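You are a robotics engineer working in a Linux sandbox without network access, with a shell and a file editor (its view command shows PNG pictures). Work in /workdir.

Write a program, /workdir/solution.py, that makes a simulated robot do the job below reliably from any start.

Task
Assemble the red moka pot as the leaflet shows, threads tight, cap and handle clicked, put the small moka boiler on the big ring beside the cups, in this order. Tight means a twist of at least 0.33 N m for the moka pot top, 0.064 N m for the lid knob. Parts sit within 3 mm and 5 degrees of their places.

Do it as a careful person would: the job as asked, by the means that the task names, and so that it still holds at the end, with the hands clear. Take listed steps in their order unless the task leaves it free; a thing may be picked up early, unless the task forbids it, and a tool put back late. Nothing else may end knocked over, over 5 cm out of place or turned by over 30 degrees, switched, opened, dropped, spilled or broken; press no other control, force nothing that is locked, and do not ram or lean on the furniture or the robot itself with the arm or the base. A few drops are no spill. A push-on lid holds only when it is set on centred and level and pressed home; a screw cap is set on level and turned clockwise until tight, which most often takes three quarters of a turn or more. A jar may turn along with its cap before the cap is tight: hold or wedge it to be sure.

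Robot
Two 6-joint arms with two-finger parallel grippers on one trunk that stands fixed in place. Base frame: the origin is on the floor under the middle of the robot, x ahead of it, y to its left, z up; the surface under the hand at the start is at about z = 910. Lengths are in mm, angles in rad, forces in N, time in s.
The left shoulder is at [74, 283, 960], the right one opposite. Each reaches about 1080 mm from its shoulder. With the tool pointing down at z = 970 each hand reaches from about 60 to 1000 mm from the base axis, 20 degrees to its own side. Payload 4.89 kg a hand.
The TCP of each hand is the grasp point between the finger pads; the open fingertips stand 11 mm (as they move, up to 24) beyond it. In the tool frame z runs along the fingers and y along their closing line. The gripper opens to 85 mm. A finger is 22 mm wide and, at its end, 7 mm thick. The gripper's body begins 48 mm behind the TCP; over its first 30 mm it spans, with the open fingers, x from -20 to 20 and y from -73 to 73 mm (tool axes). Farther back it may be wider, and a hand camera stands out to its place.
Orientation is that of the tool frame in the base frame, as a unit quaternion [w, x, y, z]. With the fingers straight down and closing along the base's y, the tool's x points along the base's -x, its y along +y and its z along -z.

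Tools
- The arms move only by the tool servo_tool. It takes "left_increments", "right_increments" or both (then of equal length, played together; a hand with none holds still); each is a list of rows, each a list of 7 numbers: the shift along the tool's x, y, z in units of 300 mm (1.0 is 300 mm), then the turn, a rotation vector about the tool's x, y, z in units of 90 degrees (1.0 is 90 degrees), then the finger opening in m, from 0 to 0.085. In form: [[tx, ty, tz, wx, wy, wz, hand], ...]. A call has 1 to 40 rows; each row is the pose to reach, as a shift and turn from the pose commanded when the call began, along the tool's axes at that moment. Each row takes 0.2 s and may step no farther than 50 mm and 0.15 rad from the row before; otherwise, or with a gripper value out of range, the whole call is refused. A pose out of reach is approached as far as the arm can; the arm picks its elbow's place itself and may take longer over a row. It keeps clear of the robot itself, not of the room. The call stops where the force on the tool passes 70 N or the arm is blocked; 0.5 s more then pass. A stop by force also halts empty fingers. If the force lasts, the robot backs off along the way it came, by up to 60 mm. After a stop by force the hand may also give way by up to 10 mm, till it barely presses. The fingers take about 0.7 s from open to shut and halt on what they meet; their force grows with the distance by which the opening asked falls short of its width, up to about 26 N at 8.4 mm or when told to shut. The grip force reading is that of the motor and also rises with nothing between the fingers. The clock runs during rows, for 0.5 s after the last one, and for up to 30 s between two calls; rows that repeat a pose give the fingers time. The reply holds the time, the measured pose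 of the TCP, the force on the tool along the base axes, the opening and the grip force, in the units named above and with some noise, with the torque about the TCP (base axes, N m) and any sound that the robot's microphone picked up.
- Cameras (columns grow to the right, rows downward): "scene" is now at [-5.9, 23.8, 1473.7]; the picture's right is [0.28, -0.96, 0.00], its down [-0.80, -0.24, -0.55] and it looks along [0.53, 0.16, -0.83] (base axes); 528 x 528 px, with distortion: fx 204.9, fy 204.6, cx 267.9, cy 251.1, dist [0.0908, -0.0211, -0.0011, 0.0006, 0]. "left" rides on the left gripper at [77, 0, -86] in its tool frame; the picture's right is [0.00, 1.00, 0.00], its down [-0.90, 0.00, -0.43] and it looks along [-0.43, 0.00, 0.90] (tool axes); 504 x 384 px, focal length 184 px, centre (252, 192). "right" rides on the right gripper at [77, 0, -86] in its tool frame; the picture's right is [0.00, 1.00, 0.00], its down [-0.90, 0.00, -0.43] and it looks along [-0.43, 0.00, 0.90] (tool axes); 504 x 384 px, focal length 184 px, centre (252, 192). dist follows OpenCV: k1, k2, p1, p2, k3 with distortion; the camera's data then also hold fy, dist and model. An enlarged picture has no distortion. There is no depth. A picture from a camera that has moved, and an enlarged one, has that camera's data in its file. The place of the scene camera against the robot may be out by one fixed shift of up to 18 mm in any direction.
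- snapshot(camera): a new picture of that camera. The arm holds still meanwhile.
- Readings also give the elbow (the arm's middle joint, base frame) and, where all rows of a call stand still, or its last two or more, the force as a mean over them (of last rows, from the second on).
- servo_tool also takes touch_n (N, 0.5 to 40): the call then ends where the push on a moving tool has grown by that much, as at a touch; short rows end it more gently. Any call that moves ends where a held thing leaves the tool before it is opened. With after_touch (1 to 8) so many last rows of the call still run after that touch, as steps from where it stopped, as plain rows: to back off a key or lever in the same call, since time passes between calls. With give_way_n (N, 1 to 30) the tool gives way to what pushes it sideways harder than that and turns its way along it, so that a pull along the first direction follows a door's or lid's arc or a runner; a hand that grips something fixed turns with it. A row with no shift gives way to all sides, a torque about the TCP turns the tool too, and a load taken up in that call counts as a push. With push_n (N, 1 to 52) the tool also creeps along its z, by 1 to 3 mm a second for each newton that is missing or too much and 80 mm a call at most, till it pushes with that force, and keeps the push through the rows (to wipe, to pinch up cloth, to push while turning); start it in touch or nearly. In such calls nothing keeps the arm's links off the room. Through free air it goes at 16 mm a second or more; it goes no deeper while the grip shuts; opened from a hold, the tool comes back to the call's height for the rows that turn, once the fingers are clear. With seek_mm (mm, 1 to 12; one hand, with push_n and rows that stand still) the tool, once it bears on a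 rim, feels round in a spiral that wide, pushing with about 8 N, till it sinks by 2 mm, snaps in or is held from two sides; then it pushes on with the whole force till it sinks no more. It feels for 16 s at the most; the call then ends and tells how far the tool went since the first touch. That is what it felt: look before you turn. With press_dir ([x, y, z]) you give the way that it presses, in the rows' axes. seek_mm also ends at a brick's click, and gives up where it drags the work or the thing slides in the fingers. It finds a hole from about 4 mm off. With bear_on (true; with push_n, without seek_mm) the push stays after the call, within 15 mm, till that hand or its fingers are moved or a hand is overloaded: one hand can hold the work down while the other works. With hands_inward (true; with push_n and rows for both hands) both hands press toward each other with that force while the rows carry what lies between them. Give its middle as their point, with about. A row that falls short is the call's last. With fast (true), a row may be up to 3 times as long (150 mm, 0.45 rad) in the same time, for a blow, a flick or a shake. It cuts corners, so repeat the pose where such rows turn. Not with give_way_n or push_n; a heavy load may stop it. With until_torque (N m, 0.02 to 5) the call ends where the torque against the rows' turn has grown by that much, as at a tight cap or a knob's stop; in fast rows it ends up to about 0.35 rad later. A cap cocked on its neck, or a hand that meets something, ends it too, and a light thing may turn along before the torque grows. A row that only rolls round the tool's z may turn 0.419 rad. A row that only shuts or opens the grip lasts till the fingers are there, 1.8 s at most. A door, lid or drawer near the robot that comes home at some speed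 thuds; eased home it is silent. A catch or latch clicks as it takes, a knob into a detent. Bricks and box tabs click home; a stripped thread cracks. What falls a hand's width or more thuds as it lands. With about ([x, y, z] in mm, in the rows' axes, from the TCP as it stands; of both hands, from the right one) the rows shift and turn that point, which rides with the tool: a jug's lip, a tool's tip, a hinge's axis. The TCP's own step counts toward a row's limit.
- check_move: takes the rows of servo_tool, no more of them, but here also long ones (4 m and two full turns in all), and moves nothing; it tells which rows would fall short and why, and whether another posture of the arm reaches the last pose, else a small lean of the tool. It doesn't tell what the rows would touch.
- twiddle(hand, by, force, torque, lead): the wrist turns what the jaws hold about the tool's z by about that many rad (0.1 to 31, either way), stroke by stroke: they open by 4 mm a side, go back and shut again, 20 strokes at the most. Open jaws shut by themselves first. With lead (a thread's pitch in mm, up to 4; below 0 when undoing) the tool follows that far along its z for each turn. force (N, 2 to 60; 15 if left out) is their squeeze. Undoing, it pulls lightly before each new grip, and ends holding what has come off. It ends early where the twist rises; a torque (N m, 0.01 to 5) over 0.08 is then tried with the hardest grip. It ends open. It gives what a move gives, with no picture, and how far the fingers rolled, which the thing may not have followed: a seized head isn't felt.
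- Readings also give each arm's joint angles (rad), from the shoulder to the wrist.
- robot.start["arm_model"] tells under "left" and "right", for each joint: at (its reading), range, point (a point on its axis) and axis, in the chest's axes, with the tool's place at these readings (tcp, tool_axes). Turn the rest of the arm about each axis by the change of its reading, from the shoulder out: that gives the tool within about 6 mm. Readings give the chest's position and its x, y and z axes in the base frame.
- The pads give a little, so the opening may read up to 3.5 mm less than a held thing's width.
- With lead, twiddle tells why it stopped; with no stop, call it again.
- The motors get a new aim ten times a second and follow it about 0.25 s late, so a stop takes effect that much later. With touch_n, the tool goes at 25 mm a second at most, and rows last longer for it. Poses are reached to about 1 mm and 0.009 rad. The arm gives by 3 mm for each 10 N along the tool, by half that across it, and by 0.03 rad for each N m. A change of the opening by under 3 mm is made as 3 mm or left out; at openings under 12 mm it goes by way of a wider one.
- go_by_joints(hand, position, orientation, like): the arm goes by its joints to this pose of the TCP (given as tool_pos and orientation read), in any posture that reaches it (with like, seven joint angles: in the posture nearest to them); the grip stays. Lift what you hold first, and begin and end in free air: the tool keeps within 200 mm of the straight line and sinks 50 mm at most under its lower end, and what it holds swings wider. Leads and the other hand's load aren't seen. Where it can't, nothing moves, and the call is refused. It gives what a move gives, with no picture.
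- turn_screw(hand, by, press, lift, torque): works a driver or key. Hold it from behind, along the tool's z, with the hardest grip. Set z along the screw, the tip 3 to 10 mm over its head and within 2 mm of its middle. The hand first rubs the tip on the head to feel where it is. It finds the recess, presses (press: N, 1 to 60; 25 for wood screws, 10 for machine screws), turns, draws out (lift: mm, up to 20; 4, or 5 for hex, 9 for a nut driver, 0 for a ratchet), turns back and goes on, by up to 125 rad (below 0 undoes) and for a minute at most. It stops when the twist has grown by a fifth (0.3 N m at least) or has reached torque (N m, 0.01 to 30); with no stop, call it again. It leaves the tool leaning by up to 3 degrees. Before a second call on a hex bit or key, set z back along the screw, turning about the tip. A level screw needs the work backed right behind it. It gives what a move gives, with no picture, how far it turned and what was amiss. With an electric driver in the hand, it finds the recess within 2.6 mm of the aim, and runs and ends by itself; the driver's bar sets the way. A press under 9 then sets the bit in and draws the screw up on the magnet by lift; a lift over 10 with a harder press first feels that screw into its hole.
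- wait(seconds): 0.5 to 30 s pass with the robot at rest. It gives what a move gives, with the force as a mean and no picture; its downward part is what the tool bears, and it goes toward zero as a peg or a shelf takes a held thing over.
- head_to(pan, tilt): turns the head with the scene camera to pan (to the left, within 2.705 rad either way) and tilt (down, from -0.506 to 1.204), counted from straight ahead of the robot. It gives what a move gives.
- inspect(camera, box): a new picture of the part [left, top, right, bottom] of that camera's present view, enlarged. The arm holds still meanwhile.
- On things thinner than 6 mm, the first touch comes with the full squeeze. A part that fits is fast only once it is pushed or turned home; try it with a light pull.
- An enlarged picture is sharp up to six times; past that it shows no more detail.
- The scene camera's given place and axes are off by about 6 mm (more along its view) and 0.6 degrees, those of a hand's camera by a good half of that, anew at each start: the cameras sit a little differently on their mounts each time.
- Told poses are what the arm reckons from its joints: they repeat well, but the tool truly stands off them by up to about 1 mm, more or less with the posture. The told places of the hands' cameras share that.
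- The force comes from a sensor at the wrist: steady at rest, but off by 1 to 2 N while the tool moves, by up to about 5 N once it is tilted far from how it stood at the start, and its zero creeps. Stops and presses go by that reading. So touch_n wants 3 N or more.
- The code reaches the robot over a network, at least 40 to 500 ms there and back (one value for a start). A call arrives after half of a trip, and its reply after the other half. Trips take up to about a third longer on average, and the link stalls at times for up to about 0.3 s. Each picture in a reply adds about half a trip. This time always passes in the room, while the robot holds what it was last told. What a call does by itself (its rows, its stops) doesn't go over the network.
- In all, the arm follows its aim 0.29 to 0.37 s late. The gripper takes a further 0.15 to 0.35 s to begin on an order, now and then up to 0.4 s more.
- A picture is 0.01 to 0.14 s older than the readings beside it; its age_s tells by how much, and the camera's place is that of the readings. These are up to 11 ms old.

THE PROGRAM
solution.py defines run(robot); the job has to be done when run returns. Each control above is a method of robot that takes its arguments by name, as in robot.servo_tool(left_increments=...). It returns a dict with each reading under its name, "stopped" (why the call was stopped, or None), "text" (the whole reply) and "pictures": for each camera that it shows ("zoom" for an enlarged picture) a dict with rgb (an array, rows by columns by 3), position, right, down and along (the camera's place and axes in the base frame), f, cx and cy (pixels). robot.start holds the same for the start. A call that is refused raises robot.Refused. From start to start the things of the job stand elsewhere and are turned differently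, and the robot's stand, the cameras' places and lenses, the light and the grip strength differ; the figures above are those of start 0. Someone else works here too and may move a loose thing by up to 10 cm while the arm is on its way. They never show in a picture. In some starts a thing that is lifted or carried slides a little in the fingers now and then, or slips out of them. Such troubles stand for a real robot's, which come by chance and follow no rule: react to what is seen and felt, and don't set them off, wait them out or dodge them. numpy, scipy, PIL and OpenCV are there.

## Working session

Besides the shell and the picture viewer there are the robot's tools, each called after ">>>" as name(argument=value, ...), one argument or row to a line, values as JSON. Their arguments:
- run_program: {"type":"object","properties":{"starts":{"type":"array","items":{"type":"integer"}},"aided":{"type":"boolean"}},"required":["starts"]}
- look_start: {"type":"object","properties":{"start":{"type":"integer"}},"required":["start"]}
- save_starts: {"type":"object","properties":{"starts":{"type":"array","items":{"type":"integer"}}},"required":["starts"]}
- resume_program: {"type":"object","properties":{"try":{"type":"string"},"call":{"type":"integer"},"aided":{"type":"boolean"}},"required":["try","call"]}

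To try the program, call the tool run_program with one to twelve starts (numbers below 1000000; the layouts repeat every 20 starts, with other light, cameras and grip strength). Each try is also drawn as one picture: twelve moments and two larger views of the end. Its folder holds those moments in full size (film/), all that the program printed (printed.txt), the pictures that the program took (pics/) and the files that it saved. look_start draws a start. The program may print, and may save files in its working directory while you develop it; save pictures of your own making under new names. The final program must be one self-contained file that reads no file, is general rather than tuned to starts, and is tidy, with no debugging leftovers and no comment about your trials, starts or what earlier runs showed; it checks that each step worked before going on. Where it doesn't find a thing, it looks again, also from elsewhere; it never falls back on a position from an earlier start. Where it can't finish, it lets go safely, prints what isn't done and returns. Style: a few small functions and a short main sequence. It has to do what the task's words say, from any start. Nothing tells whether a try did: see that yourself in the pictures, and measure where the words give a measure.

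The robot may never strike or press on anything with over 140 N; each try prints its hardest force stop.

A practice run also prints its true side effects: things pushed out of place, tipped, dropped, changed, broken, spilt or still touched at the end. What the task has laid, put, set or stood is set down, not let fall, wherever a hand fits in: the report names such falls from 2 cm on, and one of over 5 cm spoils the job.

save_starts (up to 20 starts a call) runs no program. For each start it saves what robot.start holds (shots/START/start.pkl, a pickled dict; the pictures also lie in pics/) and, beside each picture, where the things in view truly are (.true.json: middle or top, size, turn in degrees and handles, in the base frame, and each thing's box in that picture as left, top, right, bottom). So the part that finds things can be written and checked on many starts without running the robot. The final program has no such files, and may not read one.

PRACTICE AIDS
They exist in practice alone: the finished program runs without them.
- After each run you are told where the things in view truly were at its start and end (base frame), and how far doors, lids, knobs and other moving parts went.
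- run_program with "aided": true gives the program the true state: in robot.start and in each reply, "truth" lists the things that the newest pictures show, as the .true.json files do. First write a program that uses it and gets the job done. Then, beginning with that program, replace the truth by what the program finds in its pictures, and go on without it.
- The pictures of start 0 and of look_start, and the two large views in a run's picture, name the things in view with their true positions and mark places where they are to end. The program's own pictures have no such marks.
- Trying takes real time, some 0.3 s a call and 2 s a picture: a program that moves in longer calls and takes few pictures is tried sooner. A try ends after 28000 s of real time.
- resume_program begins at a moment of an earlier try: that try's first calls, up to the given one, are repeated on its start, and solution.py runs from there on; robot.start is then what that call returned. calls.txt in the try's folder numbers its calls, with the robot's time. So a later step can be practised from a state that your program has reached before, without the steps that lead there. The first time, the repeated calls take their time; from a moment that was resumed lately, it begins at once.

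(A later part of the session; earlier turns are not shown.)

```bash
cd /workdir; wc -l fin/*.py dev_log.py; cat fin/h_job.py
```

```text
   86 fin/a_geometry.py
   94 fin/b_shapes.py
  278 fin/c_vision.py
  121 fin/d_parts.py
   81 fin/e_scene.py
  290 fin/f_arm.py
  132 fin/g_search.py
  443 fin/h_job.py
  125 dev_log.py
 1650 total


# ---------------------------------------------------------------- the job

ATTEMPTS = 10
LEANS = np.arange(-15, 16) * 0.175
SPINS = [Pose(R=turn(Z * angle)) for angle in np.arange(24) * math.tau / 24]


def tool_at(pose, hold, width):
    """The tool's pose for a hold on a thing that lies at pose."""
    return (pose @ hold).back(finger_reach(width))


class Job:
    def __init__(self, robot):
        self.scene = Scene()
        self.things = self.scene.things
        self.arms = self.left, self.right = [Arm(robot, side, self.scene) for side in ("left", "right")]
        self.built, self.pot, self.ring = [BOILER], BOILER, None
        self.attempt, self.random, self.zero = 0, np.random.default_rng(0), 0.0

    def other(self, arm):
        return self.right if arm is self.left else self.left

    def holder(self):
        return next((arm for arm in self.arms if arm.load), None)

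    def arm_for(self, point):
        """The arm that is at work, unless point is well on the other one's side; the other arm gets out of the way."""
        arm = self.holder() or min(self.arms, key=lambda arm: length((point - arm.base)[:2]) + 150 * arm.parked())
        self.other(arm).park()
        return arm

    def persist(self, step, *args):
        """Repeats a step until it has worked."""
        for self.attempt in range(ATTEMPTS):
            try:
                for arm in sorted(self.arms, key=lambda arm: bool(arm.load)) if self.attempt else ():
                    arm.withdraw()
                return step(*args)
            except Trouble as trouble:
                problem = str(trouble)
                print(f"Trouble: {problem}")
        raise Trouble(problem)

    # ---- looking

    def look_over(self, calibrating=False):
        """Wide views of the whole counter from both hands."""
        views = []
        for arm in self.right, self.left:
            self.other(arm).park()
            pictures, shift = [], self.random.uniform(-30, 30, 3) * (1, 1, 0) * min(self.attempt, 1)
            for *place, tilt, yaw in SURVEY[arm.side]:
                arm.travel(arm.within_reach(Pose(place + shift, pointing(X * tilt - Z, yaw))))
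                pictures.append(arm.picture(WIDE_BOX))
            if calibrating:
                arm.mount, arm.white = calibrate(pictures), counter_colour(pictures)
            views += [View(picture, arm.mount, arm.white) for picture in pictures]
        return views

    def look_round(self, place):
        """Wide views of the counter round a place."""
        arm, views = self.arm_for(place), []
        for shift in circle(4) * 70:
            arm.travel(arm.within_reach(Pose(shift + (place[0] + 30, place[1], COUNTER + 240), DOWN)))
            views.append(View(arm.picture(WIDE_BOX), arm.mount, arm.white))
        return views

    def survey(self):
        """Maps the counter and finds the leaflet, the parts, the cups and the ring."""
        for arm in self.arms:
            arm.move(arm.aim + Z * max(0, 1280 - arm.tool.p[2]))
        views = self.look_over(calibrating=True)
        self.scene.map_surfaces(views)
        self.things[LEAFLET] = find_leaflet(views)
        find(self.scene, [*PARTS, *CUPS], views)
        self.ring = find_ring(views, [self.things[cup] for cup in CUPS if cup in self.things])
        for part in PARTS:
            if part not in self.things:
                self.see_on_counter(part, views, AREA)

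    def see_on_counter(self, thing, views, area):
        """Looks closely at the places where wide views may show the thing; books it and tells if it is there."""
        fits = []
        for pose in candidates(self.scene, thing, views, area, by_colour=self.attempt % 3 < 2):
            middle = pose(thing.shape.middle)
            if best(fits)[1] < CLEAR and (arm := self.arm_for(middle)).viewpoints(middle):
                pose, score = fit_anyhow(thing, arm.look_twice(middle, thing.shape.size + 50), pose)
                fits.append((pose, score * self.scene.vacant(thing, pose)))
        return self.book(thing, *best(fits), SURE if self.attempt < 4 else SEEN)

    def see_on_pot(self, part, askew=False):
        """Looks for the part in its seat, or also askew on the pot; books it and tells if it is there."""
        seat = self.seat(part)
        views = self.arm_for(seat.p).look_twice(seat(part.shape.middle * (1, 1, 0) + Z * 0.8 * part.shape.height),
                                                part.shape.size + (70 if askew else 35))
        return self.book(part, *fit_on_pot(part, self.built, views, seat, askew), SURE if askew else SEEN)

    def book(self, thing, pose, score, least):
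        if score > least:
            self.things[thing] = pose
        elif thing in self.things:
            self.scene.lose(thing)
        return score > least

    def look_for(self, thing):
        """Searches for a lost thing: on the pot, round its last place, then everywhere."""
        place = self.scene.last_seen.get(thing)
        if place is not None:
            if thing is not self.pot and length((place - self.place_of(self.pot).p)[:2]) < 120:
                if self.see_on_pot(thing, askew=True):
                    return True
                self.see_pot(self.arm_for(place), self.things[self.pot](Z * max(50, thing.entered - 5)))
            area = [(max(low, middle - 160), middle + 160) for middle, (low, _) in zip(place, AREA)]
            if self.see_on_counter(thing, self.look_round(place), area):
                return True
        return self.see_on_counter(thing, self.look_over(), AREA)

    def place_of(self, thing):
        if thing not in self.things and not self.look_for(thing):
            raise Trouble(f"the {thing.name} is not to be seen")
        return self.things[thing]

    def locate(self, thing, views, fitter=fit_anyhow):
        """Books the thing where close views show it, if the newest of them still does."""
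        pose, score = fitter(thing, views, self.things[thing])
        newest = Outline(thing.shape, views[-1:], pose).score(np.zeros((1, 3)), 0.5)[0]
        if not self.book(thing, pose, min(score, newest + 0.06), SEEN):
            raise Trouble(f"the {thing.name} is not where it was seen")
        return pose

    def see_pot(self, arm, point):
        self.other(arm).park()
        views = arm.look_twice(point, 110, arm.upright() if arm.load else DOWN)
        self.locate(self.pot, views)
        return views

    def check_hold(self, arm):
        """Measures how the held thing lies in the hand."""
        thing, pose = arm.load[0], arm.held()
        view = arm.look(pose(thing.shape.middle), thing.shape.size + 24)
        close = fit(thing.shape, [view], pose, (1, 0.5, 1, 0.02, 0.05, 0.02), arm.tool.R, blur=1)
        far = fit(thing.shape, [view], pose, (5, 1, 5, 0.06, 0.25, 0.1), arm.tool.R, starts=64)
        pose, score = far if far[1] > close[1] + 0.08 else close
        if score > SEEN:
            arm.load = thing, arm.tool.inverse() @ pose
        elif arm.opening < arm.asked + 1:
            raise arm.dropped()

    def hover(self, arm, pose, height):
        """Carries the held thing to height above pose; gives the tool's pose that brings it to pose."""
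        thing, inside = arm.load
        arm.travel(pose @ inside.inverse() + Z * (height + 5))
        self.check_hold(arm)
        if length(turn_vector(inside.R.T @ arm.load[1].R)) > 0.15:
            raise Trouble(f"the {thing.name} has turned in the fingers")
        tool = pose @ arm.load[1].inverse()
        arm.settle(tool + Z * height)
        return tool

    # ---- taking and setting down

    def grasps(self, thing, arm, goal):
        """Options (penalty, tool pose, hold) for taking the thing, at best so that it can go straight to goal."""
        for hold, lean in itertools.product(thing.holds, LEANS):
            hold = hold @ Pose(R=turn(Y * lean)) @ Pose(Z * min(2.5, 5 * abs(lean)))
            tool = tool_at(self.things[thing], hold, thing.width)
            if tool.axis[2] < -0.6 and abs(tool.R[2, 1]) < 0.5:
                direct = abs(lean) <= thing.lean and (goal is None or any(
                    arm.reaches(tool_at(goal @ spin, hold, thing.width) + Z * 40) for spin in SPINS[::2]))
                yield 10 * abs(lean) + 40 * (not direct) + self.attempt * self.random.random(), tool, hold

    def plan(self, thing, goal, arms):
        """The arm, the tool's pose and the hold for taking the thing; the first of arms is preferred."""
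        self.place_of(thing)
        plans = [(*arm.choose(self.grasps(thing, arm, goal), min(85, thing.width + 12), [thing]), arm) for arm in arms]
        _, tool, hold, arm = min(plans, key=lambda plan: plan[0] - 6 * (plan[3] is arms[0]))
        if tool is None:
            self.scene.lose(thing)
            raise Trouble(f"the {thing.name} is out of reach")
        return arm, tool, hold

    def take(self, thing, goal, arm, R):
        """Looks at the thing with the tool turned to R, and picks it up."""
        self.other(arm).park()
        arm.asked, size = min(85, thing.width + 12), 1.25 * thing.shape.size + 20
        views = arm.look_twice(self.things[thing](thing.shape.middle), size, R)
        pose = self.locate(thing, views)
        _, tool, hold = self.plan(thing, goal, [arm])
        arm.travel(tool.back(HOVER))
        pose = self.locate(thing, views + [arm.look(pose(thing.shape.middle), size)], fit_thing)
        tool = tool_at(pose, hold, thing.width)
        lift = self.scene.overlap(self.scene.heights([thing], 0), tool(hand_points(thing.width))) + 0.7
        arm.close_on(tool + Z * lift * (0 < lift < 8), thing.width, thing.squeeze, HOVER - 8)
        inside = arm.tool.inverse() @ self.things.pop(thing)
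        arm.load = thing, inside + Y * -inside(hold.p)[1]
        arm.move(arm.aim + Z * 15, 5)
        self.check_hold(arm)

    def set_down(self, arm, place):
        """Stands what the arm holds at place, as upright as the hand can."""
        (thing, inside), options = arm.load, []
        for spin, most in itertools.product(SPINS, (0.4, 0.6, 0.8, 1.0)):
            tool = spin @ inside.inverse()
            rest = max(0, math.pi - tool.tilt - most)
            tool = Pose(place, turn(unit(np.cross(tool.axis, -Z)) * rest)) @ tool
            options.append((25 * rest, tool + Z * (place[2] - (tool @ inside)(thing.shape.corners)[:, 2].min()), spin))
        tool = arm.choose(options, arm.asked)[1]
        if tool is None:
            raise Trouble(f"{place.round()} is out of reach")
        self.hover(arm, tool @ inside, 14)
        if not arm.feel(Z * -26, slow=20):
            raise Trouble(f"the {thing.name} finds no ground")
        arm.release(thing.width + 10)

    def set_aside(self, arm):
        self.set_down(arm, self.scene.free_spot(arm.held().p * (1, 0.8, 1)))

    # ---- assembling

    def seat(self, part):
        return self.place_of(self.pot).upright() @ part.seat

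    def seated(self, part, slack):
        """Whether the part is booked at its seat, or at most slack above it."""
        off = self.place_of(part).p - self.seat(part).p
        return self.things[part].tilt < 0.06 and length(off[:2]) < 8 and off[2] < slack

    def measure_seat(self, part, arm):
        """The part's seat as the arm sees it, from the part that is to take it."""
        views = self.see_pot(arm, self.place_of(self.pot)(part.seat.p * (0.5, 0.5, 0) + Z * max(50, part.entered - 5)))
        host = fit(among(part.host, self.built), views, self.seat(part.host), (1, 1, 0, 0, 0, 0.03 * part.host.keyed),
                   blur=1)[0]
        return host @ part.host.seat.inverse() @ part.seat

    def put_in(self, arm, part, seat):
        """Lowers the held part into its seat, feeling round for it if it lands on a rim, and lets go."""
        self.other(arm).park()
        tools = [(seat @ spin @ arm.load[1].inverse(), spin) for spin in (SPINS[:1] if part is HANDLE else SPINS)]
        _, tool, spin = arm.choose([(length(turn_vector(DOWN @ tool.R)), tool, spin) for tool, spin in tools
                                    if math.pi - tool.tilt < part.lean + 0.15], arm.asked, [self.pot])
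        if tool is None:
            self.set_aside(arm)
            raise Trouble(f"the {part.name} has to be taken anew")
        entry = part.entered - part.seat.p[2]
        clear = max(entry + 25, 72 - part.seat.p[2])
        tool = self.hover(arm, seat @ spin, clear)
        self.scene.snapped = False
        if arm.feel(Z * (entry + 9 - clear), slow=0):
            raise Trouble(f"the {part.name} lands on something")
        for nudge in NUDGES:
            arm.settle(tool + nudge + Z * (entry + 9), 8)
            if not arm.feel(Z * -(entry + 13), slow=40):
                raise Trouble(f"the {part.name} meets nothing at its seat")
            if arm.held().p[2] - seat.p[2] < entry:
                return arm.release(arm.opening + 7)
            arm.move(arm.aim + Z * 6)
        raise Trouble(f"the {part.name} does not go in")

    def offer(self, giver, taker):
        """Holds the handle out beside the pot and gives the hold by which the taker can bring it to its seat."""
        R, inside, options = pointing((Y - Z) * giver.mirror, math.pi / 2 * giver.mirror[1]), giver.load[1], []
        holds = [hold for hold in SOCKET_HOLDS if taker.reaches(tool_at(self.seat(HANDLE), hold, SOCKET_WIDTH))]
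        for place in self.place_of(self.pot).p + 140 * (Z + circle(12)):
            tool = Pose(place, R) @ Pose(-inside.p)
            cost, _, hold = taker.choose([(k, tool_at(tool @ inside, hold, SOCKET_WIDTH), hold)
                                          for k, hold in enumerate(holds)], SOCKET_WIDTH + 14)
            options.append((cost + 5 * self.scene.cluttered(place) + 0.02 * length(tool.p - giver.tool.p), tool, hold))
        _, tool, hold = giver.choose(options, giver.asked)
        if hold is None:
            self.set_aside(giver)
            raise Trouble("the handle cannot be handed over")
        giver.travel(tool)
        self.check_hold(giver)
        return hold

    def hand_over(self, giver):
        """The handle lies flat: one hand offers it, and the other takes it by its socket."""
        taker = self.other(giver)
        taker.park()
        hold, pose, views = self.offer(giver, taker), giver.held(), []
        tool = tool_at(pose, hold, SOCKET_WIDTH)
        taker.travel(tool.back(130), SOCKET_WIDTH + 14)
        for shift in (-50, -30, -70), (-10, 40, -70), (0, 0, -35):
            taker.settle(tool @ Pose(shift), 45)
            views.append(taker.look(pose((10, 0, -5)), 85))
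        pose, score = fit(HANDLE.shape, views, pose, (2, 2, 2, 0.05, 0.05, 0.05))
        if score < SEEN:
            raise Trouble("the handle is not seen in the other hand")
        taker.close_on(tool_at(pose, hold, SOCKET_WIDTH), SOCKET_WIDTH, SOCKET_WIDTH, 22)
        inside = taker.tool.inverse() @ pose
        giver.load, taker.load = None, (HANDLE, inside + Y * -inside(hold.p)[1])
        giver.grip(HANDLE.width + 12)
        giver.move(giver.aim.back(90), 20)
        giver.park()
        self.check_hold(taker)

    def bring(self, part):
        """Looks at the part's seat, picks the part up and puts it in."""
        seat = None
        if not self.holder():
            goal, arms = (None, self.arms[::-1]) if part is HANDLE else (self.seat(part), self.arms)
            arm, tool, _ = self.plan(part, goal, arms)
            if length((self.things[part].p - self.seat(BOILER).p)[:2]) > 45:
                seat = self.measure_seat(part, self.other(arm) if part is HANDLE else arm)
            self.take(part, goal, arm, tool.R)
        if part is HANDLE and abs(self.holder().load[1].R[2, 1]) > 0.7:
            self.hand_over(self.holder())
        self.put_in(self.holder(), part, seat or self.measure_seat(part, self.holder()))

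    def click(self, arm, part):
        """Presses on the part with the closed fingers, harder and harder until it snaps."""
        tool = Pose(self.things[part].upright()(PRESS_POINTS[part]), arm.upright()).back(finger_reach(0))
        arm.travel(tool.back(25), 0)
        arm.settle(tool.back(8))
        if not arm.feel(Z * -14, slow=14):
            raise Trouble(f"the {part.name} is not there to be pressed")
        for push in 16, 22, 28, 34, 40:
            arm.play([arm.aim] * 4, push_n=push)
            if self.scene.snapped:
                break
        arm.ease()
        arm.move(arm.aim + Z * 30)

    def regrip(self, arm, part):
        """Takes the seated part from straight above, with the last joint wound back as far as it goes."""
        holds = across(62, (0,)) if part is TOP else part.holds
        tools = [tool_at(self.things[part].upright(), hold, part.width) for hold in holds]
        tool = max(filter(arm.reaches, tools), key=lambda tool: arm.posture(tool)[0], default=None)
        if tool is None:
            raise Trouble(f"the {part.name} is out of reach")
        arm.travel(Pose(tool.back(32).p, arm.upright()), part.width + 10)
        angle = arm.posture(arm.aim)[0] - arm.posture(tool)[0]
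        arm.roll(angle, int(abs(angle) / 0.4) + 1)
        arm.settle(tool.back(26))
        self.zero = arm.torque[2]
        if arm.feel(Z * -26):
            raise Trouble(f"the fingers land on the {part.name}")
        if part is TOP:
            arm.grip(72)
            arm.feel(Z * -45, 5, slow=15)
        arm.grip(part.width - part.squeeze - 4)
        if not -5 < arm.opening - part.width < 8:
            arm.grip(part.width + 10)
            raise Trouble(f"the fingers do not close on the {part.name}")
        arm.load = part, arm.tool.inverse() @ self.things.pop(part).upright()

    def screw(self, arm, part, push, stroke, tight, strokes):
        """Turns the part, pressed down so that the rest holds still, until the twist twice comes to tight."""
        firm = 0
        for _ in range(strokes):
            if arm.load and arm.posture(arm.tool)[0] < stroke - ROLL_LIMIT:
                arm.release(part.width + 10)
            if not arm.load:
                self.regrip(arm, part)
            arm.roll(stroke, 5, push_n=push)
            firm = firm + 1 if arm.torque[2] - self.zero > tight else 0
            if firm == 2:
                return True
        return False

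    def face_robot(self, arm):
        """Turns the pot, held by its top, so that the post faces the robot."""
        arm.ease()
        post = arm.held().R[:, 0]
        angles = math.pi - math.atan2(post[1], post[0]) + np.array([0, 0.2, -0.2])
        tools = [Pose(arm.aim.p, turn(Z * angle) @ arm.aim.R) for angle in angles]
        arm.move(next(filter(arm.reaches, tools), arm.aim))

    def tighten(self, arm, part):
        try:
            if part is KNOB:
                return self.screw(arm, part, 10, 0.7, 0.08, 40)
            self.screw(arm, part, 8, 0.7, 0.11, 17)
            tight = self.screw(arm, part, 46, 0.1, 0.42, 8) or self.screw(arm, part, 52, 0.1, 0.4, 8)
            self.face_robot(arm)
            return tight
        finally:
            if arm.load:
                self.things[self.pot] += (arm.held().p - self.seat(part).p) * (1, 1, 0)
                arm.release(part.width + 10)

    def fasten(self, part):
        """Clicks or screws a seated part home."""
        arm, slack = self.arm_for(self.things[part].p), 1.6
        if part in PRESS_POINTS:
            self.click(arm, part)
            slack = 3 if self.scene.snapped else 0.5
        elif not self.tighten(arm, part):
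            raise Trouble(f"the {part.name} does not get tight")
        if not (self.see_on_pot(part) and self.seated(part, slack)):
            raise Trouble(f"the {part.name} is not home")

    def install(self, part):
        """One step of the leaflet."""
        if self.holder() or not self.seated(part, part.loose + 1.6):
            self.bring(part)
        if not (self.see_on_pot(part) and self.seated(part, part.loose + 1.6)):
            raise Trouble(f"the {part.name} does not sit right")
        if part.loose:
            self.fasten(part)
        pose, pot = self.things.pop(part), self.things.pop(self.pot)
        self.built.append(part)
        self.pot = assembly(self.built)
        self.things[self.pot] = pose @ part.seat.inverse() if part is TOP else pot

    def carry(self):
        """Stands the pot in the middle of the ring."""
        if not self.holder():
            arm, tool, _ = self.plan(self.pot, self.ring, self.arms[::-1])
            self.take(self.pot, self.ring, arm, tool.R)
        arm = self.holder()
        self.set_down(arm, self.ring.p)
        pose = self.locate(self.pot, arm.look_twice(self.things[self.pot](Z * 110), 140, arm.upright()))
        if length((pose.p - self.ring.p)[:2]) > 3 or pose.tilt > 0.05:
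            raise Trouble("the pot is not in the middle of the ring")

    def clear_hands(self):
        """Sets down whatever is still held and moves both hands away."""
        if self.holder():
            self.set_aside(self.holder())
        for arm in sorted(self.arms, key=lambda arm: -arm.tool.p[2]):
            arm.park()


def run(robot):
    job = Job(robot)
    steps = [("finding the parts", job.survey),
             *((f"fitting the {part.name}", job.install, part) for part in PARTS[1:]),
             ("standing the pot on the ring", job.carry)]
    try:
        while steps:
            job.persist(*steps[0][1:])
            del steps[0]
        print("The moka pot is assembled and stands on the ring.")
    except Trouble:
        print("Not done:", ", ".join(step[0] for step in steps))
    try:
        job.persist(job.clear_hands)
    except Trouble:
        print("Not done: clearing the hands")
```

```bash
cd /workdir; cat fin/f_arm.py
```

```text
# ---------------------------------------------------------------- the arms

CAMERA = Pose([77, 0, -86], turn(Y * -0.443) @ np.c_[Y, -X, Z])
FOCAL, IMAGE = 184.4, np.array([504, 384])
WIDE_BOX = [110, 0, 394, 216]   # the part of a hand camera's view that the fingers leave free
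WRIST = 242     # behind the TCP
ROLL_LIMIT = 2.98
PAN_LIMIT = -0.92   # farther outward, the shoulder's housing swings out to the counter's edge
HOVER = 50


def hand_points(opening):
    """Points on the outside of the gripper and its camera, in the tool frame."""
    end, half = finger_reach(max(0, opening - 12)), opening / 2
    finger = np.array([(11, half, end), (11, half + 7, end), (11, half + 13.5, end - 7), (14, half + 18, end - 37),
                       (20, 63 + opening / 8.5, -48), (20, 0, -48)])
    finger = np.concatenate([np.linspace(a, b, 4) for a, b in zip(finger, finger[1:])])
    return np.concatenate([*(finger * (x, y, 1) for x in (-1, 0, 1) for y in (-1, 1)),
                           list(itertools.product((-58, 45, 75, 107), (-25, 0, 25), (-76, -120))),
                           *(55 * circle(8) - Z * z for z in (110, 200))])


class Arm:
    def __init__(self, robot, side, scene):
        self.robot, self.side, self.scene = robot, side, scene
        self.mirror = np.array([1, 1 if side == "right" else -1, 1])
        self.base = np.array([60, -420, 960]) * self.mirror
        self.home = Pose((520, -640, 1300) if side == "right" else (420, 560, 1300), DOWN)
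        self.other_shoulder = np.array([170, 293]) * self.mirror[:2]
        self.mount, self.white = np.zeros(6), 0.0
        self.load = None    # the part in the hand, and its pose in the tool frame
        self.free_force = 0.0
        self.read(robot.start)
        self.aim, self.asked = self.tool, min(85, self.opening)     # what the arm was last told

    def read(self, reply):
        w, x, y, z = reply[self.side + "_orientation"]
        self.tool = Pose(reply[self.side + "_tool_pos"], Rotation.from_quat([x, y, z, w]).as_matrix())
        self.force, self.torque = (np.array(reply[f"{self.side}_ft_{name}"]) for name in ("force", "torque"))
        self.opening = reply[self.side + "_opening"]

    def call(self, control, **arguments):
        try:
            reply = control(**arguments)
        except self.robot.Refused as refusal:
            raise Trouble(str(refusal)) from None
        self.scene.snapped |= bool(re.search("heard:.*(snap|click)", reply["text"]))
        return reply

    def held(self):
        return self.tool @ self.load[1]

    # ---- reach and room

    def posture(self, tool):
        """Last joint's angle, which falls while tightening, and points along the arm; None if out of reach."""
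        z, x = tool.axis * self.mirror, tool.R[:, 0] * self.mirror
        wrist = (tool.p - self.base) * self.mirror - WRIST * z
        if length(wrist[:2]) < 220:
            return None
        pan = math.atan2(wrist[1], wrist[0]) - math.asin(134 / length(wrist[:2]))
        ahead, aside = turn(Z * pan).T[:2]
        link = unit(np.cross(z, aside))
        end = wrist - 100 * link - 134 * aside
        if pan < PAN_LIMIT or not 200 < length(end) < 806:
            return None
        bend = math.acos((length(end) ** 2 + 425 ** 2 - 392 ** 2) / (2 * 425 * length(end)))
        elbow = 425 * turn(aside * -bend) @ unit(end)
        points = np.concatenate([np.linspace(elbow, end, 7), [wrist - 100 * link, wrist]])
        roll = math.atan2(-x @ np.cross(z, link), -x @ link) * -self.mirror[1]
        return roll, points * self.mirror + self.base

    def reaches(self, tool):
        posture = self.posture(tool)
        return bool(posture) and abs(posture[0]) < ROLL_LIMIT and length(tool.p[:2] - self.other_shoulder) > 260

    def within_reach(self, tool):
        """The pose, or the nearest one at its height that the arm reaches."""
        outward = (tool.p - self.base) * (1, 1, 0)
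        for shift in range(0, 300, 10):
            moved = tool + shift * (unit(unit(outward) + X) if length(outward) < 550 else -unit(outward))
            if self.posture(moved):
                return moved
        raise Trouble(f"the {self.side} arm cannot reach {tool.p.round()}")

    def body(self, tool, opening):
        """Points on the hand and on the underside of the arm."""
        links = self.posture(self.within_reach(tool))[1]
        flanks = (links[:, None] + 50 * circle(6) - 30 * Z).reshape(-1, 3)
        return np.r_[tool(hand_points(opening)), links - 55 * Z, flanks]

    def laden(self, tool):
        """The same, with what the hand holds."""
        load = (tool @ self.load[1])(self.load[0].shape.corners) if self.load else np.zeros((0, 3))
        return np.r_[self.body(tool, self.asked), load]

    def choose(self, options, opening, without=()):
        """Of options (penalty, tool pose, ...), the one in reach that leaves the hand most room, with its cost."""
        tight, wide = self.scene.heights(without), self.scene.heights(without, 12)

        def cost(penalty, tool):
            points = self.body(tool, opening)
            return (penalty + 3 * max(0, self.scene.overlap(tight, points) + 1) + 2 * self.scene.crowding(points)
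                    + 0.2 * np.clip(self.scene.overlap(wide, points), 0, 15)
                    + 0.1 * length(turn_vector(self.tool.R.T @ tool.R)))

        return min(((cost(penalty, tool), tool, *rest) for penalty, tool, *rest in options
                    if self.reaches(tool) and self.reaches(tool.back(HOVER))),
                   key=lambda option: option[0], default=(math.inf, None, None))

    # ---- moves

    def play(self, poses, **options):
        """One call through the poses; tells whether a touch or a torque that options ask for ended it."""
        rows = [[*(step.p / 300), *(turn_vector(step.R) / (math.pi / 2)), self.asked / 1000]
                for step in (self.aim.inverse() @ pose for pose in poses)]
        reply = self.call(self.robot.servo_tool, **{self.side + "_increments": rows}, **options)
        self.read(reply)
        self.reckon(poses[-1])
        stopped = reply["stopped"]
        if stopped and "left the tool" in stopped:
            raise self.dropped()
        if stopped and not options:
            raise Trouble(stopped)
        return bool(stopped)

    def reckon(self, goal):
        """Rows count from the commanded pose; the tool stands within about 1 mm of it unless it was held up."""
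        off = goal.inverse() @ self.tool
        shift, twist = (np.where(abs(error) > limit, error, error * gain)
                        for error, limit, gain in ((off.p, 1.6, 0.3), (turn_vector(off.R), 0.02, 0.1)))
        self.aim = goal @ Pose(shift, turn(twist))

    def unload(self):
        """Books what the hand held as lying where it is now."""
        thing = self.load[0]
        self.scene.things[thing], self.load = self.held(), None
        return thing

    def dropped(self):
        if self.load:
            self.scene.lose(self.unload())
        return Trouble("the thing has slipped out of the fingers")

    def path(self, start, goal, step):
        """Poses along a straight line, turning the way round that the last joint allows."""
        vector = turn_vector(start.R.T @ goal.R)

        def at(t, spin=0.0):
            return Pose(start.p + (goal.p - start.p) * t, start.R @ turn(vector * t) @ turn(Z * spin * t))

        rolls = np.unwrap([posture[0] for t in np.linspace(0, 1, 12) if (posture := self.posture(at(t)))] or [0])
        spin = math.copysign(math.tau, rolls[-1]) if abs(rolls[-1]) > math.pi else 0.0
        angle = length(vector + spin * Z) + (length(vector[:2]) / 2 if spin else 0)
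        count = max(1, math.ceil(length(goal.p - start.p) / step), math.ceil(angle / 0.14))
        return [at((k + 1) / count, spin) for k in range(count)]

    def follow(self, stations, step=48, **options):
        poses = [pose for start, goal in zip([self.aim, *stations], stations) for pose in self.path(start, goal, step)]
        poses += [] if options else stations[-1:]
        return any(self.play(poses[k:k + 30], **options) for k in range(0, len(poses), 30))

    def move(self, goal, step=45, **options):
        return self.follow([goal], step, **options)

    def settle(self, goal, step=20):
        """Goes to goal as closely as the joints allow."""
        for _ in range(4):
            self.move(goal, step)
            if length(self.tool.p - goal.p) < 1 and length(turn_vector(self.tool.R.T @ goal.R)) < 0.012:
                return
        if length(self.tool.p - goal.p) > 2.5:
            raise Trouble(f"the {self.side} arm does not get to {goal.p.round()}")

    def feel(self, way, touch=4, slow=8):
        """Goes straight by way, creeping for the last slow mm, unless it touches something; tells if it did."""
        end, self.free_force = self.aim + way, self.force[2]
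        if length(way) > slow + 2 and self.move(end + unit(way) * -slow, 5, touch_n=touch):
            return True
        return self.move(end, 2, touch_n=touch)

    def roll(self, angle, count, **options):
        """Turns clockwise on the spot, in count steps."""
        self.play([self.aim @ Pose(R=turn(Z * angle * (k + 1) / count)) for k in range(count)], **options)

    def ease(self):
        """Takes the push off what the hand bears on."""
        for _ in range(4):
            if (push := self.force[2] - self.free_force) > 4:
                self.move(self.aim + Z * 0.35 * push, 5)

    def grip(self, opening):
        self.asked = min(85, max(0, opening))
        self.play([self.aim])

    def close_on(self, tool, width, squeeze, approach):
        """Comes in along the fingers from approach mm back, and grips."""
        self.settle(tool.back(approach))
        if self.feel(tool.p - self.aim.p):
            if length(tool.p - self.tool.p) > 3:
                raise Trouble("the fingers land on something")
            self.move(self.aim.back(1.5))
        self.grip(width - squeeze)
        if abs(self.opening - width + 0.5) > 4.5:
            self.grip(width + 12)
            raise Trouble("the fingers do not close on the thing as they should")

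    def release(self, opening):
        """Lets go of what stands on something, and draws the fingers out."""
        self.ease()
        pose, thing = self.held(), self.unload()
        self.grip(opening)
        depth = ((self.tool(Z * finger_reach(self.opening)) - pose(thing.shape.corners)) @ self.tool.axis).max()
        self.move(self.aim.back(max(depth, 0) + 15), 15)

    def withdraw(self):
        """Backs out of whatever the hand was at."""
        if self.tool.p[2] < 1130:
            self.move(self.within_reach(self.aim + Z * 45 if self.load else self.aim.back(45)), 15)

    def upright(self):
        """The tool's orientation, pointing straight down."""
        return swing(self.aim.axis, -Z) @ self.aim.R

    def route(self, goal, bow, heights):
        """The cost and the stations of a way to goal that is bowed sideways and rises over what stands there."""
        line, aside = [self.aim, *self.path(self.aim, goal, 35)], bow * np.cross(Z, unit(goal.p - self.aim.p))
        steps = np.arange(len(line))
        poses = [self.within_reach(pose + aside * math.sin(math.pi * k / steps[-1])) for k, pose in enumerate(line)]
        needs = np.array([self.scene.overlap(heights, self.laden(pose)) for pose in poses])
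        rises = (needs - 28 * (abs(steps[:, None] - steps) - 1).clip(0)).max(1).clip(0)
        cost = rises.sum() + abs(bow) + 15 * self.scene.cluttered([pose.p for pose in poses]).sum()
        return cost, [self.within_reach(pose + Z * rise) for pose, rise in zip(poses, rises)]

    def travel(self, goal, opening=None):
        """Goes to goal, clear of everything that stands on the way; with a load, round it rather than over it."""
        heights = self.scene.ceiling(bool(self.load))
        bows = (0, 50, -50, 90, -90) if self.load and length((goal.p - self.aim.p)[:2]) > 150 else (0,)
        first, *stations = min((self.route(goal, bow, heights) for bow in bows), key=lambda route: route[0])[1]
        if length(first.p - self.aim.p) > 3:
            self.move(first)
        self.asked = self.asked if opening is None else min(85, opening)
        self.follow(stations + ([stations[-1], goal] if length(stations[-1].p - goal.p) > 0.1 else []))

    def parked(self):
        return length(self.tool.p - self.home.p) < 10

    def park(self):
        if not self.parked():
            self.travel(self.home)

    # ---- looks

    def picture(self, box):
        return self.call(self.robot.inspect, camera=self.side, box=[float(edge) for edge in box])["pictures"]["zoom"]

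    def view(self, picture):
        return View(picture, self.mount, self.white, (self.tool, self.opening))

    def look(self, point, size):
        """An enlarged view, size mm high, round point."""
        x, y, depth = (self.tool @ CAMERA).inverse()(point)
        half = np.clip(size * FOCAL / depth / IMAGE[1], 1 / 6, 0.9) * IMAGE / 2
        centre = np.clip(IMAGE / 2 + FOCAL * np.array([x, y]) / depth, half, IMAGE - half)
        return self.view(self.picture([*(centre - half), *(centre + half)]))

    def viewpoints(self, point, R=DOWN):
        """Two poses with orientation R from which the camera sees point from well apart, if there are any."""
        heights, poses = self.scene.ceiling(), []
        for x, y in itertools.product((-0.12, -0.45, 0.2), (-0.45, 0, 0.45)):
            ray = R @ unit((x, y, 1))
            for far in range(190, 390, 25):
                tool = Pose(point - ray * far - R @ CAMERA.p, R)
                if self.reaches(tool) and self.scene.overlap(heights, self.laden(tool)) < 0:
                    poses.append((ray, far * (1 + abs(x + 0.12) * (2.5 if self.load else 1)), tool))
                    break
        pair = max(itertools.combinations(poses, 2), default=(),
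                   key=lambda pair: length(pair[0][0] - pair[1][0]) / (pair[0][1] + pair[1][1]))
        return sorted((tool for *_, tool in pair), key=lambda tool: length(tool.p - self.tool.p))

    def look_twice(self, point, size, R=DOWN):
        views = []
        for tool in self.viewpoints(point, R):
            self.travel(tool)
            views.append(self.look(point, size))
        if not views:
            raise Trouble(f"the {self.side} arm cannot look at {point.round()}")
        return views
```

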